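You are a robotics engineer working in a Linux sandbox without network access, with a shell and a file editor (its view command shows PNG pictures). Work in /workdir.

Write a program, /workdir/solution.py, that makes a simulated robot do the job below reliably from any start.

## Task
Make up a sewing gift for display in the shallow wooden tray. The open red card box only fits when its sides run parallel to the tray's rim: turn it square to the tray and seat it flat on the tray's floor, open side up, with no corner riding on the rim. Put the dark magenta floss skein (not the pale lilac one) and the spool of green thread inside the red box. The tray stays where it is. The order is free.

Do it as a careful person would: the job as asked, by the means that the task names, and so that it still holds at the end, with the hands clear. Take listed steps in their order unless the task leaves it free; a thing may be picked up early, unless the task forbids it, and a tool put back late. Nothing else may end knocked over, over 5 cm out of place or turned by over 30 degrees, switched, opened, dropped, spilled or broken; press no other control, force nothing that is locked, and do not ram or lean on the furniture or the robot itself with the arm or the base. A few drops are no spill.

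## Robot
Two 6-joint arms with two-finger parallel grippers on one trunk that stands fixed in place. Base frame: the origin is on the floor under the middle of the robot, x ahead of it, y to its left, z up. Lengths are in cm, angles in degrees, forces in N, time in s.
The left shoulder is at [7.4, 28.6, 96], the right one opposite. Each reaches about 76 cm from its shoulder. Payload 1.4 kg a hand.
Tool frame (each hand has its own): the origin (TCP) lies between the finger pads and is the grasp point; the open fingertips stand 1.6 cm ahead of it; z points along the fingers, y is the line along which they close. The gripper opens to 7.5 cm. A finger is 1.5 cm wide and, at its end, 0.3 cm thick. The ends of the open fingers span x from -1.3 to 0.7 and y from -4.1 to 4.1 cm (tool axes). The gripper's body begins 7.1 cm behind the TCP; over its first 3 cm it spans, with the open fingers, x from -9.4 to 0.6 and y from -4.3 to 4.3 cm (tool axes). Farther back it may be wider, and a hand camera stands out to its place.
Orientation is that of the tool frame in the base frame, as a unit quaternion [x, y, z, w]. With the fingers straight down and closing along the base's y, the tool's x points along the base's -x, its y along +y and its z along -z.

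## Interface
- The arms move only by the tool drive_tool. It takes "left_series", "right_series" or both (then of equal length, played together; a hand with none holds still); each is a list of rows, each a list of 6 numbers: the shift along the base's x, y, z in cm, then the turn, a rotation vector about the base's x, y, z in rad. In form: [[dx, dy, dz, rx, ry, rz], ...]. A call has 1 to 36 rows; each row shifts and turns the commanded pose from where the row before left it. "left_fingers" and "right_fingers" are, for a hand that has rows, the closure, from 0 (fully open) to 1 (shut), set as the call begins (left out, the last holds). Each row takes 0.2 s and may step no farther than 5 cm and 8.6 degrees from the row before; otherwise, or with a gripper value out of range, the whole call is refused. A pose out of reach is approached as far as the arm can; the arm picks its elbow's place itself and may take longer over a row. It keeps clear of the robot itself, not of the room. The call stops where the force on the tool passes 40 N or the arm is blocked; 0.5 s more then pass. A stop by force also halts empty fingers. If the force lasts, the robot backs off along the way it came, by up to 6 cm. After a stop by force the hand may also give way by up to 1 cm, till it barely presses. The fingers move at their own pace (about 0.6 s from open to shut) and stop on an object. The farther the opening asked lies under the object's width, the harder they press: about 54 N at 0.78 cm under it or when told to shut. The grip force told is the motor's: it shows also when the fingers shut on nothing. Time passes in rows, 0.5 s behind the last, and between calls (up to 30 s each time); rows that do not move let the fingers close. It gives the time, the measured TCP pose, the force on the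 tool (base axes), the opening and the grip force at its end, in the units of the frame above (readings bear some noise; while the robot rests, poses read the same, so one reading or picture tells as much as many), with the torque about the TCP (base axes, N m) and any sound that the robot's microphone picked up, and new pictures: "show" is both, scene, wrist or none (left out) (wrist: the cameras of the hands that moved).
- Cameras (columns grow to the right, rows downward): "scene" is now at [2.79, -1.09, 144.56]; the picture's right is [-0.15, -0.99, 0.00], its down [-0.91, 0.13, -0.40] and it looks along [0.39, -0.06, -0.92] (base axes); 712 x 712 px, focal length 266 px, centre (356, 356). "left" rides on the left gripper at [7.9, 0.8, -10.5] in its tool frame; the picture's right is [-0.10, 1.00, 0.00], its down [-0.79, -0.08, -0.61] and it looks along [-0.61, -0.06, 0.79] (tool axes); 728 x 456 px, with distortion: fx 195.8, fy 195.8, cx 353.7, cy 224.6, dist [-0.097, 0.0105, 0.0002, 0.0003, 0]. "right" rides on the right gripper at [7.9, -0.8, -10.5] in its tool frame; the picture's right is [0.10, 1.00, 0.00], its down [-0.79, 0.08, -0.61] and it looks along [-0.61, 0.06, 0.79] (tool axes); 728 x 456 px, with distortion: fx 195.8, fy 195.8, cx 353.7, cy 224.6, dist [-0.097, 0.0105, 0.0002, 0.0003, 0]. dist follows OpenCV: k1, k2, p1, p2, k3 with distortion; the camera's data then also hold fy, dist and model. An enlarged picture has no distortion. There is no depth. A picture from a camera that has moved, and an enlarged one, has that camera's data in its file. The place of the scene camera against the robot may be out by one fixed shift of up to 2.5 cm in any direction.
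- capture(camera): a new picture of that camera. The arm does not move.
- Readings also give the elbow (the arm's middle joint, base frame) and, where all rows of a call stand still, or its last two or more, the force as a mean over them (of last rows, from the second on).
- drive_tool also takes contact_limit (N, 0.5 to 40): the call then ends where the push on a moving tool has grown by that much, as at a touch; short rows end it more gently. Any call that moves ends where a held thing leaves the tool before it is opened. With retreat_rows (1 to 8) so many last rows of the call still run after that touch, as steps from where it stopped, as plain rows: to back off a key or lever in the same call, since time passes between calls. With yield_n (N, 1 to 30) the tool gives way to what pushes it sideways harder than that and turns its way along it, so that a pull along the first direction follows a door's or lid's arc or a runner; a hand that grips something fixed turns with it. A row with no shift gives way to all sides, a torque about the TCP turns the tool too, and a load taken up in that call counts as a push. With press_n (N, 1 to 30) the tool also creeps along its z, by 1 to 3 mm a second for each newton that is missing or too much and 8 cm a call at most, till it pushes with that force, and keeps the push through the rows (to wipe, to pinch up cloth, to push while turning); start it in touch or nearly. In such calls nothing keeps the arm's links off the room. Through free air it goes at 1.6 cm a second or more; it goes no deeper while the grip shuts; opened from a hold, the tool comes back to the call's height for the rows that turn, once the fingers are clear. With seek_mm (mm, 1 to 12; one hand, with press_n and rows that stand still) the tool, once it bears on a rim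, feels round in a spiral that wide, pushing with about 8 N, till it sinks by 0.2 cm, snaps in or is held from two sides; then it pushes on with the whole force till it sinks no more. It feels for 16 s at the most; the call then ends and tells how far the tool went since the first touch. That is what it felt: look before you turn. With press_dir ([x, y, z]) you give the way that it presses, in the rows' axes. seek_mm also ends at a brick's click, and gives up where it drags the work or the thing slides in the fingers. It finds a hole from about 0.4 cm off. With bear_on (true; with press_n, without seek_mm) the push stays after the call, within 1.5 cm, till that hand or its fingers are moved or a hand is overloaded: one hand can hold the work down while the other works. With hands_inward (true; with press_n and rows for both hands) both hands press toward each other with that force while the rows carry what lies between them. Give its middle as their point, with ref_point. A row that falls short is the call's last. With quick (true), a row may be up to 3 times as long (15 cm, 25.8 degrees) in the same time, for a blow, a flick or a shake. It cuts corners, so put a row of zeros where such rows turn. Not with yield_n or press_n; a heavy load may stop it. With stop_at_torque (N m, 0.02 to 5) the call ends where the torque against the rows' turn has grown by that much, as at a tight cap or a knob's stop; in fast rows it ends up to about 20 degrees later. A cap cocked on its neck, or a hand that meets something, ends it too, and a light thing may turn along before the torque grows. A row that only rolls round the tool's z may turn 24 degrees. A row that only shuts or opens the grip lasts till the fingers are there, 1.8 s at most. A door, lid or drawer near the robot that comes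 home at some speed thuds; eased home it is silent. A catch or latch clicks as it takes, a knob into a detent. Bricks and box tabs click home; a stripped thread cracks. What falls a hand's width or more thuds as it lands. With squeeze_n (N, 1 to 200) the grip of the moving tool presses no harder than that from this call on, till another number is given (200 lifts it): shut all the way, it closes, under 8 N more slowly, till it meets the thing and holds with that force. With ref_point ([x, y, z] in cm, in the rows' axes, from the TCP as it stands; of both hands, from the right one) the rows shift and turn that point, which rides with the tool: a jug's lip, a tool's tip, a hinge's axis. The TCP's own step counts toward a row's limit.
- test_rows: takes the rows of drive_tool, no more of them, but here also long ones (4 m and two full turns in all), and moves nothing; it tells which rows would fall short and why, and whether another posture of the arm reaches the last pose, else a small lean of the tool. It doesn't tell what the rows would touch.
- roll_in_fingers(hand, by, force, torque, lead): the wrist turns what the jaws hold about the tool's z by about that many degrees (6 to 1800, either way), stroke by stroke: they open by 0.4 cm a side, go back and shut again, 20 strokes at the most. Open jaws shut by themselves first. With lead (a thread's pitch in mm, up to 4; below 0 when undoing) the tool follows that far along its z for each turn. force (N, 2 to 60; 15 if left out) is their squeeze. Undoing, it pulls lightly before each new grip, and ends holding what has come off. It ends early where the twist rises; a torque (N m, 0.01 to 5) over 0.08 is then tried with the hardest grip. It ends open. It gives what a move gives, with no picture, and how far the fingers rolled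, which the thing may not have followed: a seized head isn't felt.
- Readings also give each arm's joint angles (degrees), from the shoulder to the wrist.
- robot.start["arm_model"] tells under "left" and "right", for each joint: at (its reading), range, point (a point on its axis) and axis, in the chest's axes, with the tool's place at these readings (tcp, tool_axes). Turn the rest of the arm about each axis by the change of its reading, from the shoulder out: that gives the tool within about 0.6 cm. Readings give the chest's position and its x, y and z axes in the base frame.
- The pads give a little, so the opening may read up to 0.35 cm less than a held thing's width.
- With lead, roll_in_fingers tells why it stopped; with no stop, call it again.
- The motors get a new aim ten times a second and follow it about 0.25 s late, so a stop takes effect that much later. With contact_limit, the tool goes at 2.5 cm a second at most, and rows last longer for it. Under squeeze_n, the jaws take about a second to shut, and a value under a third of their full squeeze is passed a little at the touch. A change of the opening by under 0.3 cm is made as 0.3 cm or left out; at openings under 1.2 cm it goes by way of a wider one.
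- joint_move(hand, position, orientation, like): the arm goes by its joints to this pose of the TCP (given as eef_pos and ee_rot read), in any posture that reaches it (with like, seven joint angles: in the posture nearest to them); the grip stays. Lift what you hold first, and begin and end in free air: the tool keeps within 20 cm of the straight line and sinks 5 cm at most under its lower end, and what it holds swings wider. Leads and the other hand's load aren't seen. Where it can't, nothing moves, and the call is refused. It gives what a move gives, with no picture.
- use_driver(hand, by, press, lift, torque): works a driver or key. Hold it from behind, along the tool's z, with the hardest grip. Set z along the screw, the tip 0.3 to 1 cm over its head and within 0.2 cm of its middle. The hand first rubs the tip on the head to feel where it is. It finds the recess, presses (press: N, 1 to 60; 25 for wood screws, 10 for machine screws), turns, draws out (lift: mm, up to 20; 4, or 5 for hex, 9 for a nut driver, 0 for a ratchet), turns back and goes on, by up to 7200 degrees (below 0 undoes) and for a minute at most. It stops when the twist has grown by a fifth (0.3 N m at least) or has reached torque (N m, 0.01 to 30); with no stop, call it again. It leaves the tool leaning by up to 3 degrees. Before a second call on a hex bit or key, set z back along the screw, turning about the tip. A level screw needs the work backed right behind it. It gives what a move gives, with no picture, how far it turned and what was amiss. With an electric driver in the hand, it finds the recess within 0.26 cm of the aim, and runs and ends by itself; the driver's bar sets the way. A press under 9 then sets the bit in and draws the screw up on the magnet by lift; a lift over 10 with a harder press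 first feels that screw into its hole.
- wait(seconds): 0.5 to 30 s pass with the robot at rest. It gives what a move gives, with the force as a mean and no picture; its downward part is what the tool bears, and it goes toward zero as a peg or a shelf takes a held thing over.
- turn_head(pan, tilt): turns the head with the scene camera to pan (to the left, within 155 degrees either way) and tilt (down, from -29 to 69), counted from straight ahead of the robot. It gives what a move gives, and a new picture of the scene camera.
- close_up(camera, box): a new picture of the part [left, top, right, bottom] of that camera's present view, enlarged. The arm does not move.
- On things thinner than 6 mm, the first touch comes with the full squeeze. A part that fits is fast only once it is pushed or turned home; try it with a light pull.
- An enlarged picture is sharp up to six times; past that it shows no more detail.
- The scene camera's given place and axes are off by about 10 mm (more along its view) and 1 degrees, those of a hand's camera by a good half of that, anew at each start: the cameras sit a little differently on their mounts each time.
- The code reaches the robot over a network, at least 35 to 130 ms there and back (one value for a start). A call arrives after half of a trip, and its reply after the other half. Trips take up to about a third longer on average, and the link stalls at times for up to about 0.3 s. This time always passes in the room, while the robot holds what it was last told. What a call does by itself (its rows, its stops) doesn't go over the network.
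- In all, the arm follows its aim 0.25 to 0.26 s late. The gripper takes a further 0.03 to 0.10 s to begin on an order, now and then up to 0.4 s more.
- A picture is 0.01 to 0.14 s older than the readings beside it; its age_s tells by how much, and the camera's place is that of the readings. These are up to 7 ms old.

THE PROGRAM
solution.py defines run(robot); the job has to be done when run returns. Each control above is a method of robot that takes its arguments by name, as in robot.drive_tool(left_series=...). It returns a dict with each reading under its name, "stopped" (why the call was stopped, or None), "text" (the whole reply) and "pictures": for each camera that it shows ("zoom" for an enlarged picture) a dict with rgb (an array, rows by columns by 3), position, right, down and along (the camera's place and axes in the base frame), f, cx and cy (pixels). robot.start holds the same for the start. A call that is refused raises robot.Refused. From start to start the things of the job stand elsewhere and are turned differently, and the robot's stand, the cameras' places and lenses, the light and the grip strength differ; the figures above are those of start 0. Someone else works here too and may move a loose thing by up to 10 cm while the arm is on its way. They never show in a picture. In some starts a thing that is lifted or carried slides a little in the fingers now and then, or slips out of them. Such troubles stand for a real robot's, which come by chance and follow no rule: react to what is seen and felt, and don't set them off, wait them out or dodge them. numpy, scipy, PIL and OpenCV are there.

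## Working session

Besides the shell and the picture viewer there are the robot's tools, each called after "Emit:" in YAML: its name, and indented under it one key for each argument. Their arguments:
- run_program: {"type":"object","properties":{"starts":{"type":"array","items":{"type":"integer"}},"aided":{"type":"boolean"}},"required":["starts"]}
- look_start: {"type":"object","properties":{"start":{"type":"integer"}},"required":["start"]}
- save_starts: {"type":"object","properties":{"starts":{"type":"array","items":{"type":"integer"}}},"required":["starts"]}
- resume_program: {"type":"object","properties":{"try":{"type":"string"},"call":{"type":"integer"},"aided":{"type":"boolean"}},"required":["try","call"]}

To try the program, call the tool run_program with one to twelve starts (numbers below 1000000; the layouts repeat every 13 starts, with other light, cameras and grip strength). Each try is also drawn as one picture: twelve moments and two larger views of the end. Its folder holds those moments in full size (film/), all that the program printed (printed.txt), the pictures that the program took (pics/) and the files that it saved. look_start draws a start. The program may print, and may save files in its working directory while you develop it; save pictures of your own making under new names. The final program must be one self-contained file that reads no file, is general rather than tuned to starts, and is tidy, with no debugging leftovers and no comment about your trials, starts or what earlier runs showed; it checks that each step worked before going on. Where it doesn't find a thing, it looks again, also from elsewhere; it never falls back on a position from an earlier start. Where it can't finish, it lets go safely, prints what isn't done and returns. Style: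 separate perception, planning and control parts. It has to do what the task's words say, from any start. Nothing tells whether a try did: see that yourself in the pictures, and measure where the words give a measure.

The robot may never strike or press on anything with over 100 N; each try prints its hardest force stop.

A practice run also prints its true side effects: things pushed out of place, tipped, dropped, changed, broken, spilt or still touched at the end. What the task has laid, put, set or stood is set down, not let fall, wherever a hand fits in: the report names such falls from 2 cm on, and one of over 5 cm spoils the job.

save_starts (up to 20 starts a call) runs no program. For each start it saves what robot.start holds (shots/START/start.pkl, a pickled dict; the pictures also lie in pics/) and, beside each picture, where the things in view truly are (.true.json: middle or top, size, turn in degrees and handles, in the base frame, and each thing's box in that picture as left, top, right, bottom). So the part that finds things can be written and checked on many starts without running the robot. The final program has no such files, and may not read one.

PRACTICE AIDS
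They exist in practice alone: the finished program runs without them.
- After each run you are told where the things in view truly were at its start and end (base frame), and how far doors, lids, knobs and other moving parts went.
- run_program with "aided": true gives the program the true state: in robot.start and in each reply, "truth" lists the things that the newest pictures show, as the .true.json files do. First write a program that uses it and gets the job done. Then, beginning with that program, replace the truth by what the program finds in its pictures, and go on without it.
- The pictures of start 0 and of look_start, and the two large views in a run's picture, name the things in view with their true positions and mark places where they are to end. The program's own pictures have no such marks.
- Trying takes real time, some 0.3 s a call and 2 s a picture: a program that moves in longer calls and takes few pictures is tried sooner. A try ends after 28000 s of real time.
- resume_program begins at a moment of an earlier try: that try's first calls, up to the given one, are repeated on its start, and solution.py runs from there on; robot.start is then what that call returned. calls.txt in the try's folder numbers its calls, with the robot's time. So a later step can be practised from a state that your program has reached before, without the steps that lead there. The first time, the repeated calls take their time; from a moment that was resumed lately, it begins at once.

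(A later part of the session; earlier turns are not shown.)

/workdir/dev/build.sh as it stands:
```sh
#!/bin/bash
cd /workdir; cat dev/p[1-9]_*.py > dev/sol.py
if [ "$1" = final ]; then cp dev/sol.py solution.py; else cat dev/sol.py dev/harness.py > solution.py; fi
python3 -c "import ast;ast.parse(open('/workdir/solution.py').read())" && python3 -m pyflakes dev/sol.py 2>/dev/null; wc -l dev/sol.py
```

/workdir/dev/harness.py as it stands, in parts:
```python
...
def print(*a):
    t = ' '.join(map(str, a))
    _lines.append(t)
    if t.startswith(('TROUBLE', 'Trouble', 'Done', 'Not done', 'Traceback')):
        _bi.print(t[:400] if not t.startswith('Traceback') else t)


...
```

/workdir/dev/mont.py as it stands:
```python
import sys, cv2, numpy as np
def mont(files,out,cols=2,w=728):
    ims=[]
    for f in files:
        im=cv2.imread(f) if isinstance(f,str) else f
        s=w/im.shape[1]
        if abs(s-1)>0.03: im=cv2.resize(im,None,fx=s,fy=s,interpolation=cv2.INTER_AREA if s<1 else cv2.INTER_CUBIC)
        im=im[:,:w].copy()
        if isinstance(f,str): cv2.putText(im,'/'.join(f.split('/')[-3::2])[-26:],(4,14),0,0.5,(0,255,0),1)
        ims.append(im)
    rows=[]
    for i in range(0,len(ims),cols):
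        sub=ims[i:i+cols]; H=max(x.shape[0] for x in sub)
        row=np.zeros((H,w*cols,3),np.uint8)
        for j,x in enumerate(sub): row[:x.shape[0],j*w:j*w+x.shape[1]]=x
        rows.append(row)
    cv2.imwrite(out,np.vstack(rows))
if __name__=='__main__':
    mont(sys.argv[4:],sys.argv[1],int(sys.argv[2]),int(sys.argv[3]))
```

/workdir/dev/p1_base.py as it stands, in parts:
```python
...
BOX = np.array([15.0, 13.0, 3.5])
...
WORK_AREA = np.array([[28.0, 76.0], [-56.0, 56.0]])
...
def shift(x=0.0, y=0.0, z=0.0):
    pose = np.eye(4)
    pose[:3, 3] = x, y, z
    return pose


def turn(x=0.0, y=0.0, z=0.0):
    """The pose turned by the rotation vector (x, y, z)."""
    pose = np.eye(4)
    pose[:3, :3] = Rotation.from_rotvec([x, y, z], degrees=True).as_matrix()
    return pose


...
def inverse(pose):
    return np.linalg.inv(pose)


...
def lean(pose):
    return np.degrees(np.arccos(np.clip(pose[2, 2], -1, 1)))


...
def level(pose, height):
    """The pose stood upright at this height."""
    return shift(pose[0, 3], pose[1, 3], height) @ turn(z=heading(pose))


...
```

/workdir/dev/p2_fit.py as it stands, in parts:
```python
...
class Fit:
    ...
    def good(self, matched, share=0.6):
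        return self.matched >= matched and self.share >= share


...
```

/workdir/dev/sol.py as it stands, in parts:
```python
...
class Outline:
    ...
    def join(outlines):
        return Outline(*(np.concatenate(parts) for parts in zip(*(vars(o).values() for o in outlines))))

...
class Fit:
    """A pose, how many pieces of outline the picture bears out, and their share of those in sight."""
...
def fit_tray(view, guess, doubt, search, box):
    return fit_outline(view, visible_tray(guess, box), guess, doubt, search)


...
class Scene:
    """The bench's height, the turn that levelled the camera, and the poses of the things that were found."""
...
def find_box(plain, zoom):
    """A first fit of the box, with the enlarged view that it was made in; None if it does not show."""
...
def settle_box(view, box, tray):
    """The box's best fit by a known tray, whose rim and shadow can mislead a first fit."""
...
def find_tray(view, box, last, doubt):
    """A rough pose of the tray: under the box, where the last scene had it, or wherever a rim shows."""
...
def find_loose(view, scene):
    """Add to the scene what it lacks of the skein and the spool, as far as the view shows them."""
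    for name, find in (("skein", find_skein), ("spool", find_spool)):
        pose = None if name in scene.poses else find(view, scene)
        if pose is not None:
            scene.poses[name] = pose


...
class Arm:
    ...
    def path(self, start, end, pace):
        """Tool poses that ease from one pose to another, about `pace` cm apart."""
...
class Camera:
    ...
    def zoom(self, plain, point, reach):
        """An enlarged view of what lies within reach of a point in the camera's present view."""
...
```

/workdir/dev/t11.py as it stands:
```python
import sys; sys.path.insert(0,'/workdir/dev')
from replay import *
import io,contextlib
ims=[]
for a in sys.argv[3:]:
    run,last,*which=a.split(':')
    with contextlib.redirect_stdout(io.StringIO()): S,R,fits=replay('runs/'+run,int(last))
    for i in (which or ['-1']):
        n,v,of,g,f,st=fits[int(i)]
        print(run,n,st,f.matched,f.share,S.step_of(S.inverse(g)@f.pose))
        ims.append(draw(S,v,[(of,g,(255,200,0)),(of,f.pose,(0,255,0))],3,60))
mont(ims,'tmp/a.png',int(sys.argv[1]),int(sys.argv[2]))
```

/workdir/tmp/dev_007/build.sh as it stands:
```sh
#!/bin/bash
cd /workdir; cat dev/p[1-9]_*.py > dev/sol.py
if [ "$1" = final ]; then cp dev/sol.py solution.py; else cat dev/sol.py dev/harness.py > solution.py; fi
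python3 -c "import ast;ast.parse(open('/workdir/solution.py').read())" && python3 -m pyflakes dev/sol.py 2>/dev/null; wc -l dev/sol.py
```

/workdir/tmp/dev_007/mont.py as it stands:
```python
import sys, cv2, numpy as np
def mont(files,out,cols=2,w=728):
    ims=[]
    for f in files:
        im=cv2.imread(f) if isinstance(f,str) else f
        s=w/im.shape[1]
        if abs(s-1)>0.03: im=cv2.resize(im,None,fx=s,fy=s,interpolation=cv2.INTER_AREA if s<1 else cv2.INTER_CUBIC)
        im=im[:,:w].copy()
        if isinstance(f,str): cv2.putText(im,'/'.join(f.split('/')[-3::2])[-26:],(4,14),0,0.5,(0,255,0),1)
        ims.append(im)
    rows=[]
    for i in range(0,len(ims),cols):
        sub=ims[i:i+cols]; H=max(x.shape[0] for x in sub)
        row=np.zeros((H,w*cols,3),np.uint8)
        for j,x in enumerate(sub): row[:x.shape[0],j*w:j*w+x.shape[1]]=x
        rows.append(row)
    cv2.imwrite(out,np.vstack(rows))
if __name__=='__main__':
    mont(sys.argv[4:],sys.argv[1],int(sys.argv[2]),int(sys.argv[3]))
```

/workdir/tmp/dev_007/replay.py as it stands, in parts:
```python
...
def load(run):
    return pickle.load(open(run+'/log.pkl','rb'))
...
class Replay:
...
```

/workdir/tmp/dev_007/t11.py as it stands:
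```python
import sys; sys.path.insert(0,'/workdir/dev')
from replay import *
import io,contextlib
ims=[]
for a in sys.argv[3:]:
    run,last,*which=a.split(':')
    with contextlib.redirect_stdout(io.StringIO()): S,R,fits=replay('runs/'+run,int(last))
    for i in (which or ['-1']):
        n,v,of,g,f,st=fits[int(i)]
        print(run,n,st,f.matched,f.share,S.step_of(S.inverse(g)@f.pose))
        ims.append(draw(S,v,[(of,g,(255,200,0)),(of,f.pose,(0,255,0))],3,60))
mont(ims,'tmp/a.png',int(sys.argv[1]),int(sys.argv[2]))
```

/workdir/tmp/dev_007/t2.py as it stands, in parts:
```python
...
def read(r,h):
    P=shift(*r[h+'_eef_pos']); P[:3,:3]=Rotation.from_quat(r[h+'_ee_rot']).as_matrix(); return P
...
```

```bash
cd /workdir; cat > dev/ed.py <<'E'
def sub(path,old,new,count=1):
    s=open(path).read(); assert old in s,(path,old); open(path,'w').write(s.replace(old,new,count))
def between(path,a,b,new):
    s=open(path).read(); i=s.index(a); j=s.index(b,i) if b else len(s); open(path,'w').write(s[:i]+new+s[j:])
P1,P2,P3,P4,P5,P6=['/workdir/dev/'+n+'.py' for n in 'p1_base p2_fit p3_find p4_arm p5_plan p6_control'.split()]
E
PYTHONPATH=dev python3 - <<'E'
from ed import *
between(P3,'def survey(',None,'''def find_box_and_tray(plain, zoom, last):
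    """The poses of the box and the tray and a view of the whole work area, or None.

    `zoom(plain, point, reach)` gives an enlarged view of what lies round a point.
    """
    box, near_box = find_box(plain, zoom)
    if box is None:
        return None
    doubt = [0.1, 0.2, 0.2] if last else [0.7, 1.5, 1.5]
    wide = zoom(plain, np.r_[WORK_AREA.mean(1), box[2, 3]], 56)
    guess = find_tray(wide, box, last, doubt)
    if guess is None:
        return None
    near_tray = near_box if np.linalg.norm((guess - box)[:2, 3]) < 3 else zoom(plain, guess[:3, 3], 16)
    tray = fit_tray(near_tray, guess, [0.5, 0.5, *doubt, 2], None, box)
    box = settle_box(near_box, box, tray.pose)
    return (box.pose, tray.pose, wide) if tray.good(30, 0.5) and box.good(35, 0.6) else None


def find_bench(plain, zoom):
    """A first scene, or None. The camera's pose is only roughly known, so it is turned till the bench is level."""
    found = find_box_and_tray(plain, zoom, None)
    if found is None:
        return None
    box, tray, _ = found
    on_bench = lean(inverse(tray) @ box) < 3 and np.linalg.norm((box - tray)[:2, 3]) > BOX[1]
    ground = box if on_bench else tray
    pivot = shift(*ground[:3, 3])
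    levelling = pivot @ turn(*np.degrees(np.cross(ground[:3, 2], [0, 0, 1]))) @ inverse(pivot)
    return Scene(ground[2, 3], levelling, {"tray": level(tray, ground[2, 3])})


def survey(plain, zoom, last=None):
    """The scene as a camera shows it, or None; the bench is taken over from a last survey from the same spot."""
    last = last or find_bench(plain, zoom)
    if last is None:
        return None
    plain.pose = last.levelling @ plain.pose
    found = find_box_and_tray(plain, zoom, last)
    if found is None:
        return None
    box, tray, wide = found
    scene = Scene(last.bench, last.levelling, {"tray": level(tray, last.bench), "box": box})
    find_loose(wide, scene)
    return scene


''')
E
dev/build.sh; python3 dev/t16.py 007 | cut -c1-170
```

```text
1544 dev/sol.py
_start1 8 [-39.99 -14.77  -0.     0.     0.   -32.09] [-39.97 -14.44] -33.0 ['box', 'skein', 'spool'] [] 127/0.94 119/0.97 119/0.97 119/0.97 39/0.93 6.0s
_start1 56 [ 0.1   0.09  0.55  0.    0.08 -0.61] [ 0.22 -0.02] 0.0 ['skein', 'spool'] [] 66/0.99 96/0.99 96/0.99 96/0.99 39/0.93 1.0s
_start1 116 [ 0.8  -0.09  0.51  0.    0.1   0.09] [ 1.33 -0.14] 0.0 ['skein', 'spool'] [] 46/0.64 108/1.00 105/1.00 108/1.00 39/0.93 4.0s
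_start1 181 [ 0.8  -0.1   0.51  0.    0.1   0.07] [ 1.33 -0.14] 0.0 ['skein', 'spool'] [] 49/0.74 105/0.99 102/0.99 105/0.99 41/0.98 1.3s
_start1 217 [ 0.8  -0.09  0.51  0.    0.09  0.11] [ 1.33 -0.14] 0.0 ['skein'] [] 6/0.14 4/0.10 6/0.14 3/0.07 3/0.07 4.2s
_start2 8 [-26.35  11.48   0.     0.     0.   -60.36] ['box', 'skein', 'spool'] [] 118/0.92 121/1.00 121/1.00 121/1.00 35/0.83 5.5s
_start2 83 [-25.97  11.72   0.     0.     0.01 -61.  ] ['box', 'spool'] [] 117/0.91 123/1.00 123/1.00 123/1.00 35/0.83 1.5s
_start3 8 [-30.49   9.92   0.     0.     0.     9.52] ['box', 'skein', 'spool'] [] 124/0.97 117/0.90 117/0.90 117/0.90 40/0.95 5.9s
_start3 63 [ 0.25  0.04  0.54  0.    0.24 -0.4 ] ['skein', 'spool'] [] 71/0.87 85/1.00 85/1.00 85/1.00 39/0.93 1.1s
_start3 100 [ 0.04 -0.3   0.55  0.    0.23 -0.24] ['spool'] [] 73/0.90 86/0.96 86/0.98 84/1.00 39/0.93 1.2s
_start3 136 [-0.04  0.3   0.62  0.    0.23 -0.25] [] [] 7/0.17 12/0.29 10/0.24 8/0.19 9/0.21 1.5s
_start4 8 [ -8.65 -26.03  -0.     0.     0.    39.44] ['box', 'skein', 'spool'] [] 106/0.88 113/0.99 113/0.99 113/0.99 38/0.90 4.8s
_start4 59 [0.77 0.22 0.42 0.   0.2  0.07] ['skein', 'spool'] [] 72/0.95 96/0.94 96/0.94 96/0.94 38/0.90 0.9s
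_start4 93 [0.64 0.39 0.42 0.   0.19 0.05] ['spool'] [] 70/0.96 101/0.95 101/0.95 101/0.95 39/0.93 0.9s
_start5 8 [-35.18   4.42  -0.     0.     0.   -65.  ] ['box', 'skein', 'spool'] [] 119/0.86 130/1.00 130/1.00 130/1.00 37/0.88 6.0s
_start5 59 [0.31 0.11 0.57 0.   0.19 0.01] ['skein', 'spool'] [] 68/0.77 86/1.00 86/1.00 86/1.00 37/0.88 1.2s
_start5 95 [0.31 0.11 0.57 0.   0.21 0.04] ['skein', 'spool'] [] 67/0.76 86/1.00 86/1.00 86/1.00 39/0.93 1.3s
_start5 131 [0.3  0.16 0.57 0.   0.18 0.07] ['skein'] [] 7/0.17 13/0.31 10/0.24 7/0.17 8/0.19 1.6s
_start6 8 [-26.1   24.52   0.     0.     0.   -38.61] [-26.08  24.43] -39.0 ['box', 'skein', 'spool'] [] 140/0.93 114/0.88 114/0.88 114/0.88 36/0.86 6.8s
_start6 60 [ 0.45 -0.14  0.57  0.    0.13  1.08] [ 0.5  -0.01] 0.0 ['skein', 'spool'] [] 79/0.99 106/1.00 106/1.00 106/1.00 36/0.86 1.1s
_start6 84 [ 0.46 -0.12  0.56  0.    0.14  1.08] [ 0.5  -0.01] 0.0 ['skein', 'spool'] [] 77/0.99 106/1.00 107/1.00 106/1.00 39/0.93 1.0s
_start6 132 [ 0.45 -0.12  0.58  0.    0.12  1.09] [ 0.5  -0.01] 0.0 ['skein', 'spool'] ['spool'] 72/0.95 76/0.99 106/1.00 107/1.00 106/1.00 1.3s
_start7 10 [-32.37   8.73   0.     0.     0.    59.32] ['box', 'skein', 'spool'] [] 112/0.90 109/1.00 109/1.00 109/1.00 36/0.86 5.9s
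_start7 59 [ 0.36  0.12  0.43  0.    0.17 -0.16] ['skein', 'spool'] [] 68/0.88 82/0.96 83/0.97 82/0.96 35/0.83 1.5s
_start7 90 [ 0.36  0.11  0.43  0.    0.14 -0.15] ['spool'] [] 66/0.87 84/0.99 84/0.99 84/0.99 35/0.83 1.5s
_start7 126 [ 0.4   0.07  0.51  0.    0.25 -0.14] [] [] 7/0.17 10/0.24 4/0.10 6/0.14 9/0.21 1.4s
_start9 8 [-16.51 -32.69  -0.     0.     0.    -8.57] ['box', 'skein', 'spool'] [] 121/0.90 126/0.98 126/0.98 126/0.98 39/0.93 5.4s
_start9 21 [-13.24 -26.43   0.03   0.     0.02  -6.1 ] ['box', 'skein', 'spool'] [] 119/0.89 115/0.99 115/0.99 115/0.99 37/0.88 1.3s
_start9 70 [ 0.18 -0.26  0.58  0.    0.04 -0.46] ['skein', 'spool'] [] 87/0.98 110/0.97 111/0.97 123/0.95 38/0.90 1.3s
```

Emit:
run_program:
  starts: [1,2,4,5,6,9,8,10,11,12]
  aided: true

```text
start 1: the program ran to its end; ended at 207 s after 119 calls; force stops 0; side effects: none; picture: runs/008_start1/film.png
truly, at the start (base frame, cm): red gift box middle [44.7, -31.4, 77.7], turned 37.0 degrees; floss tray top [44.7, 11.1, 76.3], turned -110.0 degrees; magenta floss skein middle [45.4, 36.4, 76.7], turned 28.0 degrees; red gift box top [44.7, -31.4, 76.1], turned 37.0 degrees; thread spool middle [47.8, -17.9, 78.1], turned 27.0 degrees; floss tray middle [44.7, 11.1, 77.1], turned -110.0 degrees; order card middle [39.5, -77.5, 76.0], turned -93.0 degrees
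truly, at the end (base frame, cm): red gift box middle [45.1, 11.3, 78.1], turned 69.0 degrees; floss tray top [44.7, 11.1, 76.3], turned -110.0 degrees; magenta floss skein middle [45.3, 11.4, 77.2], turned 76.0 degrees; red gift box top [45.1, 11.3, 76.5], turned 69.0 degrees; thread spool middle [45.9, 6.9, 78.7], turned 21.0 degrees; order card middle [39.5, -77.5, 76.0], turned -93.0 degrees; floss tray middle [44.7, 11.1, 77.1], turned -110.0 degrees
truly, parts that move: cut bead organiser lid turns from 0 (shut) to 180 (open) degrees: 180 at the start, 180 to 180 on the way, 180 at the end; seed bead organiser lid turns from 0 (shut) to 180 (open) degrees: 180 at the start, 180 to 180 on the way, 180 at the end; light box power button slides from 0 (shut) to 2 (open) mm: -0 at the start, -0 to -0 on the way, -0 at the end; lint roller drum turns from 0 (shut) to 360 (open) degrees: -0 at the start, -0 to -0 on the way, -0 at the end
Done: the box is seated in the tray, with the skein and the spool in it.

start 2: the program ran to its end; ended at 241 s after 146 calls; force stops 0; side effects: none; picture: runs/008_start2/film.png
truly, at the start (base frame, cm): red gift box middle [42.1, -22.3, 77.7], turned 30.0 degrees; floss tray top [53.5, 4.0, 76.3], turned -90.0 degrees; magenta floss skein middle [44.7, 36.0, 76.7], turned 45.0 degrees; red gift box top [42.1, -22.3, 76.1], turned 30.0 degrees; thread spool middle [40.2, 5.3, 78.1], turned 19.0 degrees; floss tray middle [53.5, 4.0, 77.1], turned -90.0 degrees; order card middle [39.5, -77.5, 76.0], turned -93.0 degrees
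truly, at the end (base frame, cm): red gift box middle [53.6, 4.5, 78.1], turned 90.0 degrees; floss tray top [53.5, 4.0, 76.3], turned -90.0 degrees; magenta floss skein middle [53.3, 4.0, 77.2], turned -6.0 degrees; red gift box top [53.6, 4.5, 76.5], turned 90.0 degrees; thread spool middle [50.8, 1.1, 78.7], turned 18.0 degrees; order card middle [39.5, -77.5, 76.0], turned -93.0 degrees
truly, parts that move: seed bead organiser lid turns from 0 (shut) to 180 (open) degrees: 180 at the start, 180 to 180 on the way, 180 at the end; cut bead organiser lid turns from 0 (shut) to 180 (open) degrees: 180 at the start, 180 to 180 on the way, 180 at the end; light box power button slides from 0 (shut) to 2 (open) mm: -0 at the start, -0 to -0 on the way, -0 at the end
TROUBLE with the box: the box does not show where it was.
Done: the box is seated in the tray, with the skein and the spool in it.

start 4: the program ran to its end; ended at 224 s after 124 calls; force stops 0; side effects: none; picture: runs/008_start4/film.png
truly, at the start (base frame, cm): red gift box middle [47.6, -22.4, 77.7], turned 40.0 degrees; floss tray top [55.8, 3.6, 76.3], turned 1.0 degrees; magenta floss skein middle [47.7, 29.4, 76.7], turned -112.0 degrees; red gift box top [47.6, -22.4, 76.1], turned 40.0 degrees; thread spool middle [40.7, 6.0, 78.1], turned -21.0 degrees; order card middle [44.5, -72.5, 76.0], turned -93.0 degrees; floss tray middle [55.8, 3.6, 77.1], turned 1.0 degrees
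truly, at the end (base frame, cm): red gift box middle [56.2, 4.2, 78.1], turned 179.0 degrees; magenta floss skein middle [56.3, 4.0, 77.2], turned 180.0 degrees; thread spool middle [51.6, 4.4, 78.7], turned -22.0 degrees; order card middle [44.5, -72.5, 76.0], turned -93.0 degrees
truly, parts that move: spray bottle trigger turns from 0 (shut) to 20 (open) degrees: -0 at the start, -0 to -0 on the way, -0 at the end; cut bead organiser lid turns from 0 (shut) to 180 (open) degrees: 180 at the start, 180 to 180 on the way, 180 at the end; seed bead organiser lid turns from 0 (shut) to 180 (open) degrees: 180 at the start, 180 to 180 on the way, 180 at the end
Done: the box is seated in the tray, with the skein and the spool in it.

start 5: the program ran to its end; ended at 305 s after 165 calls; force stops 0; side effects: none; picture: runs/008_start5/film.png
truly, at the start (base frame, cm): red gift box middle [47.0, -30.6, 77.7], turned 23.0 degrees; floss tray top [52.8, 4.2, 76.3], turned -92.0 degrees; magenta floss skein middle [54.0, 36.7, 76.7], turned 58.0 degrees; red gift box top [47.0, -30.6, 76.1], turned 23.0 degrees; thread spool middle [36.3, -17.2, 78.1], turned 79.0 degrees; floss tray middle [52.8, 4.2, 77.1], turned -92.0 degrees; order card middle [39.5, -77.5, 76.0], turned -93.0 degrees; brown gift box lid middle [52.5, -78.0, 79.0], turned -90.0 degrees
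truly, at the end (base frame, cm): red gift box middle [52.8, 4.4, 78.1], turned 87.0 degrees; floss tray top [52.7, 4.2, 76.3], turned -93.0 degrees; magenta floss skein middle [52.9, 4.2, 77.2], turned 94.0 degrees; red gift box top [52.8, 4.4, 76.5], turned 87.0 degrees; thread spool middle [50.6, 8.4, 78.7], turned 76.0 degrees; order card middle [39.5, -77.5, 76.0], turned -93.0 degrees
truly, parts that move: cut bead organiser lid turns from 0 (shut) to 180 (open) degrees: 180 at the start, 180 to 180 on the way, 180 at the end; seed bead organiser lid turns from 0 (shut) to 180 (open) degrees: 180 at the start, 180 to 180 on the way, 180 at the end; light box power button slides from 0 (shut) to 2 (open) mm: -0 at the start, -0 to -0 on the way, -0 at the end; lint roller drum turns from 0 (shut) to 360 (open) degrees: -0 at the start, -0 to -0 on the way, -0 at the end
TROUBLE with the skein: the skein does not show where it was.
TROUBLE with the spool: the box does not show where it was.
Done: the box is seated in the tray, with the skein and the spool in it.

start 6: the program ran to its end; ended at 253 s after 152 calls; force stops 0; side effects: none; picture: runs/008_start6/film.png
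truly, at the start (base frame, cm): red gift box middle [50.6, -24.5, 77.7], turned -74.0 degrees; floss tray top [43.4, 10.5, 76.3], turned -35.0 degrees; magenta floss skein middle [55.5, 37.2, 76.7], turned -4.0 degrees; red gift box top [50.6, -24.5, 76.1], turned -74.0 degrees; thread spool middle [43.3, -5.5, 78.1], turned 4.0 degrees; floss tray middle [43.4, 10.5, 77.1], turned -35.0 degrees; order card middle [39.5, -77.5, 76.0], turned -93.0 degrees; brown gift box lid middle [52.5, -78.0, 79.0], turned -90.0 degrees
truly, at the end (base frame, cm): red gift box middle [44.1, 10.0, 78.1], turned -34.0 degrees; floss tray top [43.4, 10.5, 76.3], turned -35.0 degrees; magenta floss skein middle [44.3, 10.0, 77.2], turned -27.0 degrees; red gift box top [44.1, 10.0, 76.5], turned -34.0 degrees; thread spool middle [39.7, 10.3, 78.7], turned -1.0 degrees; order card middle [39.5, -77.5, 76.0], turned -93.0 degrees; floss tray middle [43.4, 10.5, 77.1], turned -35.0 degrees
truly, parts that move: cut bead organiser lid turns from 0 (shut) to 180 (open) degrees: 180 at the start, 180 to 180 on the way, 180 at the end; seed bead organiser lid turns from 0 (shut) to 180 (open) degrees: 180 at the start, 180 to 180 on the way, 180 at the end; small hoop thumbscrew turns from 0 (shut) to 1440 (open) degrees: 0 at the start, 0 to 0 on the way, 0 at the end; light box power button slides from 0 (shut) to 2 (open) mm: -0 at the start, -0 to -0 on the way, -0 at the end; lint roller drum turns from 0 (shut) to 360 (open) degrees: -0 at the start, -0 to -0 on the way, -0 at the end
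TROUBLE with the box: the box does not show where it was.
Done: the box is seated in the tray, with the skein and the spool in it.

start 9: the program ran to its end; ended at 254 s after 136 calls; force stops 0; side effects: none; picture: runs/008_start9/film.png
truly, at the start (base frame, cm): red gift box middle [53.5, -33.2, 77.7], turned -159.0 degrees; floss tray top [51.5, 3.3, 76.3], turned -150.0 degrees; magenta floss skein middle [65.7, 29.7, 76.7], turned 69.0 degrees; red gift box top [53.5, -33.2, 76.1], turned -159.0 degrees; thread spool middle [54.7, -14.0, 78.1], turned 36.0 degrees; floss tray middle [51.5, 3.3, 77.1], turned -150.0 degrees
truly, at the end (base frame, cm): red gift box middle [52.5, 3.3, 78.1], turned -150.0 degrees; floss tray top [51.6, 3.1, 76.3], turned -150.0 degrees; magenta floss skein middle [53.1, 3.3, 77.2], turned 35.0 degrees; red gift box top [52.5, 3.3, 76.5], turned -150.0 degrees; thread spool middle [48.1, 0.8, 78.7], turned 36.0 degrees
truly, parts that move: cut bead organiser lid turns from 0 (shut) to 180 (open) degrees: 180 at the start, 180 to 180 on the way, 180 at the end; seed bead organiser lid turns from 0 (shut) to 180 (open) degrees: 180 at the start, 180 to 180 on the way, 180 at the end; light box power button slides from 0 (shut) to 2 (open) mm: -0 at the start, -0 to -0 on the way, -0 at the end; small hoop thumbscrew turns from 0 (shut) to 1440 (open) degrees: 0 at the start, 0 to 0 on the way, 0 at the end; lint roller drum turns from 0 (shut) to 360 (open) degrees: -0 at the start, -0 to -0 on the way, -0 at the end
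Done: the box is seated in the tray, with the skein and the spool in it.

start 8: the program ran to its end; ended at 223 s after 135 calls; force stops 0; side effects: none; picture: runs/008_start8/film.png
truly, at the start (base frame, cm): red gift box middle [45.9, -26.8, 77.7], turned -34.0 degrees; floss tray top [53.5, -1.0, 76.3], turned -90.0 degrees; magenta floss skein middle [49.4, 31.6, 76.7], turned -32.0 degrees; red gift box top [45.9, -26.8, 76.1], turned -34.0 degrees; thread spool middle [42.0, 3.2, 78.1], turned -137.0 degrees; floss tray middle [53.5, -1.0, 77.1], turned -90.0 degrees; order card middle [39.5, -82.5, 76.0], turned -93.0 degrees
truly, at the end (base frame, cm): red gift box middle [53.3, -1.5, 78.1], turned -90.0 degrees; floss tray top [53.5, -1.0, 76.3], turned -90.0 degrees; magenta floss skein middle [54.1, -1.6, 77.2], turned -4.0 degrees; red gift box top [53.3, -1.5, 76.5], turned -90.0 degrees; thread spool middle [50.6, -5.0, 78.7], turned -136.0 degrees
truly, parts that move: cut bead organiser lid turns from 0 (shut) to 180 (open) degrees: 180 at the start, 180 to 180 on the way, 180 at the end; seed bead organiser lid turns from 0 (shut) to 180 (open) degrees: 180 at the start, 180 to 180 on the way, 180 at the end; light box power button slides from 0 (shut) to 2 (open) mm: -0 at the start, -0 to -0 on the way, -0 at the end; lint roller drum turns from 0 (shut) to 360 (open) degrees: -0 at the start, -0 to -0 on the way, -0 at the end
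Done: the box is seated in the tray, with the skein and the spool in it.

start 10: the program ran to its end; ended at 253 s after 155 calls; force stops 0; side effects: none; picture: runs/008_start10/film.png
truly, at the start (base frame, cm): red gift box middle [49.3, -22.2, 77.7], turned -113.0 degrees; floss tray top [53.5, 4.0, 76.3], turned -90.0 degrees; magenta floss skein middle [46.3, 27.4, 76.7], turned -136.0 degrees; red gift box top [49.3, -22.2, 76.1], turned -113.0 degrees; thread spool middle [36.9, -17.5, 78.1], turned -124.0 degrees; floss tray middle [53.5, 4.0, 77.1], turned -90.0 degrees; order card middle [39.5, -77.5, 76.0], turned -93.0 degrees; brown gift box lid middle [52.5, -78.0, 79.0], turned -90.0 degrees
truly, at the end (base frame, cm): red gift box middle [53.4, 4.3, 78.1], turned -90.0 degrees; floss tray top [53.3, 4.0, 76.3], turned -91.0 degrees; magenta floss skein middle [54.1, 4.5, 77.2], turned 173.0 degrees; red gift box top [53.4, 4.3, 76.5], turned -90.0 degrees; thread spool middle [50.6, 0.9, 78.7], turned -141.0 degrees; order card middle [39.5, -77.5, 76.0], turned -93.0 degrees
truly, parts that move: cut bead organiser lid turns from 0 (shut) to 180 (open) degrees: 180 at the start, 180 to 180 on the way, 180 at the end; seed bead organiser lid turns from 0 (shut) to 180 (open) degrees: 180 at the start, 180 to 180 on the way, 180 at the end; light box power button slides from 0 (shut) to 2 (open) mm: -0 at the start, -0 to -0 on the way, -0 at the end; small hoop thumbscrew turns from 0 (shut) to 1440 (open) degrees: 0 at the start, 0 to 0 on the way, 0 at the end
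TROUBLE with the box: the box is no longer where it was.
Done: the box is seated in the tray, with the skein and the spool in it.

start 11: the program ran to its end; ended at 249 s after 148 calls; force stops 0; side effects: none; picture: runs/008_start11/film.png
truly, at the start (base frame, cm): red gift box middle [51.4, -33.3, 77.7], turned -82.0 degrees; floss tray top [53.5, 4.0, 76.3], turned -90.0 degrees; magenta floss skein middle [46.1, 27.9, 76.7], turned -173.0 degrees; red gift box top [51.4, -33.3, 76.1], turned -82.0 degrees; thread spool middle [41.5, 9.2, 78.1], turned -92.0 degrees; floss tray middle [53.5, 4.0, 77.1], turned -90.0 degrees; order card middle [39.5, -77.5, 76.0], turned -93.0 degrees; brown gift box lid middle [52.5, -78.0, 79.0], turned -90.0 degrees
truly, at the end (base frame, cm): red gift box middle [53.4, 3.9, 78.1], turned -91.0 degrees; magenta floss skein middle [54.1, 3.6, 77.2], turned 173.0 degrees; thread spool middle [49.6, 3.8, 78.7], turned -92.0 degrees; order card middle [39.5, -77.5, 76.0], turned -93.0 degrees
truly, parts that move: cut bead organiser lid turns from 0 (shut) to 180 (open) degrees: 180 at the start, 180 to 180 on the way, 180 at the end; seed bead organiser lid turns from 0 (shut) to 180 (open) degrees: 180 at the start, 180 to 180 on the way, 180 at the end; light box power button slides from 0 (shut) to 2 (open) mm: -0 at the start, -0 to -0 on the way, -0 at the end; small hoop thumbscrew turns from 0 (shut) to 1440 (open) degrees: 0 at the start, 0 to 0 on the way, 0 at the end
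TROUBLE with the box: the box does not show where it was.
Done: the box is seated in the tray, with the skein and the spool in it.

start 12: the program ran to its end; ended at 238 s after 141 calls; force stops 0; side effects: none; picture: runs/008_start12/film.png
truly, at the start (base frame, cm): red gift box middle [52.4, -26.6, 77.7], turned -106.0 degrees; floss tray top [53.1, -0.9, 76.3], turned 86.0 degrees; magenta floss skein middle [50.2, 28.3, 76.7], turned 130.0 degrees; red gift box top [52.4, -26.6, 76.1], turned -106.0 degrees; thread spool middle [40.5, -16.1, 78.1], turned 149.0 degrees; floss tray middle [53.1, -0.9, 77.1], turned 86.0 degrees
truly, at the end (base frame, cm): red gift box middle [53.4, -0.8, 78.1], turned -94.0 degrees; floss tray top [53.1, -0.9, 76.3], turned 86.0 degrees; magenta floss skein middle [53.2, -0.5, 77.2], turned 165.0 degrees; red gift box top [53.4, -0.8, 76.5], turned -94.0 degrees; thread spool middle [50.2, -4.0, 78.7], turned 148.0 degrees; order card middle [39.5, -77.5, 76.0], turned -93.0 degrees
truly, parts that move: cut bead organiser lid turns from 0 (shut) to 180 (open) degrees: 180 at the start, 180 to 180 on the way, 180 at the end; seed bead organiser lid turns from 0 (shut) to 180 (open) degrees: 180 at the start, 180 to 180 on the way, 180 at the end; light box power button slides from 0 (shut) to 2 (open) mm: -0 at the start, -0 to -0 on the way, -0 at the end
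TROUBLE with the spool: the spool does not show where it was.
Done: the box is seated in the tray, with the skein and the spool in it.
```

```bash
cd /workdir; cat > dev/audit.py <<'E'
# troubles against truth
import sys,glob,re,pickle,numpy as np
for d in sorted(glob.glob('/workdir/runs/%s_*'%sys.argv[1]),key=lambda d:int(re.search(r'start(\d+)',d).group(1))):
    L=pickle.load(open(d+'/log.pkl','rb')); n=0; ev=[]
    for l in open(d+'/trace.txt'):
        m=re.match(r'\s+#(\d+)',l)
        if m: n=int(m.group(1))
        if l.startswith(('TROUBLE','Traceback','Not done')): ev.append((n,l.strip()[:200]))
    pos={}; held=False; w={'left':7.5,'right':7.5}
    for n,(name,a,r) in enumerate(L):
        for s in w: w[s]=r.get(s+'_grip_force',w[s] if n else 0)
        if name=='drive_tool' and max(w.values())>5: held=True; pos={k:v for k,v in pos.items() if k=='floss tray'}
        for t in r.get('truth',[]):
            if 'centre' not in t or t['name'][:3] not in('red','flo','mag','thr') or max(w.values())>5: continue
            p=np.array(t['centre']); o=pos.get(t['name'])
            if o is not None and np.linalg.norm(p-o)>0.35: ev.append((n,'  %s moved %s y%s t%s'%(t['name'],(p-o).round(1),t['yaw'],t['tilt'])))
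            if o is None or np.linalg.norm(p-o)>0.35: pos[t['name']]=p
    F=max(np.linalg.norm(r[s+'_contact_force']) for _,_,r in L for s in w if s+'_contact_force' in r)
    print(d.split('/')[-1],'maxF %.0f'%F,' | '.join('#%d %s'%e for e in sorted(ev)))
E
cat > dev/margins.py <<'E'
# replay runs and list the verdicts of Fit.good by caller
import sys,glob,io,contextlib,collections; sys.path.insert(0,'/workdir/dev')
from replay import *
import sol as S
res=collections.defaultdict(list)
for run in sorted(glob.glob('runs/%s_*'%sys.argv[1])):
    R=Replay(load(run),9999)
    def good(f,m,s=0.6):
        fr=sys._getframe(1); ok=f.matched>=m and f.share>=s
        nm=fr.f_locals.get('name','')
        res[(fr.f_code.co_name,nm if isinstance(nm,str) else '',m,s)].append((f.matched,round(f.share,2),run.split('start')[-1],R.n,ok)); return ok
    S.Fit.good=good
    with contextlib.redirect_stdout(io.StringIO()):
        try: S.run(R); e='ok'
        except Stop as x: e=str(x)
    if e!='ok': print(run,e)
for k,v in res.items():
    a=np.array([x[:2] for x in v]); print(k,len(v),'median',np.median(a,0),'fail',sum(not x[4] for x in v),'worst',' '.join('%d/%.2f@%s:%d'%x[:4] for x in sorted(v,key=lambda x:min(x[0]/k[2],x[1]/k[3]))[:7]))
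E
python3 dev/audit.py 008; python3 dev/margins.py 008
```

```text
008_start1 maxF 9 
008_start2 maxF 10 #27   red gift box moved [ 7.8 -4.6  0. ] y32.0 t0 | #32 TROUBLE with the box: the box does not show where it was.
008_start4 maxF 9 #57   floss tray moved [-0.2  1.   0. ] y0.0 t0 | #90   magenta floss skein moved [-0.3  0.2  0. ] y180.0 t1
008_start5 maxF 10 #67   magenta floss skein moved [-8.4  5.   0. ] y63.0 t1 | #71 TROUBLE with the skein: the skein does not show where it was. | #131 TROUBLE with the spool: the box does not show where it was.
008_start6 maxF 10 #27   red gift box moved [-6.8 -0.2  0. ] y-73.0 t0 | #31 TROUBLE with the box: the box does not show where it was.
008_start8 maxF 9 
008_start9 maxF 13 
008_start10 maxF 12 #27   red gift box moved [-0.6  6.2  0. ] y-112.0 t0 | #31 TROUBLE with the box: the box is no longer where it was.
008_start11 maxF 12 #27   red gift box moved [-3.4  7.1  0. ] y-83.0 t0 | #32 TROUBLE with the box: the box does not show where it was.
008_start12 maxF 10 #97   magenta floss skein moved [-0.5  0.3  0. ] y165.0 t1 | #107   thread spool moved [ 3.  -5.7  0. ] y151.0 t0 | #110 TROUBLE with the spool: the spool does not show where it was.
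('find_box', '', 35, 0.4) 95 median [93.    0.87] fail 0 worst 60/0.46@8:70 52/0.55@9:68 53/0.55@9:133 73/0.57@9:64 77/0.61@9:129 70/0.63@8:101 82/0.65@2:119
('find_tray', '', 50, 0.75) 57 median [69.    0.89] fail 13 worst 14/0.22@10:10 15/0.25@11:10 19/0.26@12:10 21/0.27@8:10 21/0.32@2:10 25/0.33@9:10 32/0.35@6:10
('find_tray', '', 30, 0.5) 57 median [74.    0.91] fail 0 worst 49/0.72@9:65 60/0.74@6:85 55/0.77@4:62 113/0.81@10:34 49/0.92@9:94 69/0.82@11:118 121/0.82@9:10
('find_box_and_tray', '', 30, 0.5) 57 median [74.    0.91] fail 0 worst 67/0.73@5:104 68/0.74@5:74 66/0.74@5:134 67/0.74@5:165 68/0.76@5:61 57/0.80@11:118 121/0.83@1:11
('find_box_and_tray', '', 35, 0.6) 57 median [106.     0.99] fail 0 worst 107/0.83@6:14 111/0.86@6:11 92/0.87@4:124 95/0.90@4:94 80/0.93@2:86 120/0.93@9:94 81/0.94@2:116
('fit_spool', '', 28, 0.7) 52 median [36.    0.86] fail 10 worst 10/0.24@12:101 11/0.26@12:14 11/0.26@12:65 11/0.26@12:113 11/0.26@12:141 22/0.52@6:152 26/0.62@1:119
('find_spool', '', 18, 0.45) 48 median [36.    0.86] fail 1 worst 0/0.00@9:130 22/0.52@6:152 26/0.62@1:119 27/0.64@11:148 27/0.64@2:146 27/0.64@4:124 30/0.71@12:141
('take_bearings', '', 35, 0.6) 38 median [88.    0.96] fail 0 worst 54/0.71@9:133 82/0.76@4:65 82/0.78@2:119 65/0.80@9:68 92/0.85@6:17 97/0.87@6:38 93/0.88@4:97
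('sight_tray', '', 50, 0.75) 51 median [103.     0.79] fail 16 worst 89/0.64@4:23 90/0.67@4:21 88/0.68@11:45 95/0.69@4:23 97/0.70@10:19 100/0.72@8:19 102/0.73@10:40
('sight_tray', '', 35, 0.55) 42 median [105.     0.79] fail 0 worst 95/0.69@4:23 100/0.73@4:21 109/0.73@6:40 102/0.73@8:19 102/0.74@10:19 103/0.74@4:19 97/0.75@11:45
('sight_box', '', 25, 0.55) 79 median [78.    0.93] fail 4 worst 21/0.20@6:29 32/0.30@11:30 32/0.40@2:30 56/0.54@5:122 52/0.57@5:154 59/0.63@5:152 77/0.77@1:109
('see_held', 'box', 25, 0.55) 80 median [67.5   0.95] fail 0 worst 40/0.70@6:69 64/0.73@2:57 66/0.74@5:33 57/0.78@2:69 42/0.78@6:65 75/0.80@6:61 58/0.82@2:65
('measure', '', 15, 0.5) 70 median [40.    0.75] fail 2 worst 27/0.36@4:35 25/0.43@4:39 15/0.75@9:40 33/0.51@4:52 34/0.53@4:43 34/0.55@4:46 25/0.56@9:52
('track_spool', '', 12, 0.35) 35 median [41.    0.98] fail 1 worst 0/0.00@12:108 26/0.62@10:134 29/0.69@1:100 32/0.76@10:132 35/0.83@10:130 35/0.83@8:110 40/0.95@12:120
('see_held', 'spool', 10, 0.3) 31 median [34.    0.81] fail 0 worst 30/0.71@11:134 30/0.71@12:126 30/0.71@12:128 30/0.71@4:107 30/0.71@9:111 31/0.74@1:105 31/0.74@12:130
```

```bash
cd /workdir; python3 dev/t11.py 3 620 008_start5:122:-1:-2 008_start4:23 008_start4:35 008_start4:43 008_start12:14 2>&1 | cut -c1-200
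```

```text
008_start5 122 ['fit_box', 'sight_box', 'put_in_box'] 51 0.49514563106796117 [ 1.59  0.07  0.12  1.74  1.19 -1.69]
008_start5 122 ['fit_box', 'sight_box', 'put_in_box'] 56 0.5436893203883495 [ 0.37 -0.06 -0.14 -0.31  0.09 -0.8 ]
008_start4 23 ['fit_tray', 'sight_tray', 'seat_box'] 85 0.6854838709677419 [-1.17 -1.32 -0.15  0.66  0.33  0.21]
008_start4 35 ['fit_tray', 'measure', 'seat_box'] 27 0.36 [-0.31  0.01  0.02 -0.01 -0.01 -0.16]
008_start4 43 ['fit_tray', 'measure', 'seat_box'] 34 0.53125 [ 0.3   0.64  0.01 -0.02  0.04 -0.14]
008_start12 14 ['fit_spool', 'find_spool', 'find_loose'] 9 0.21428571428571427 [ 0.01  0.65  0.59 12.58  0.02 -0.  ]
```

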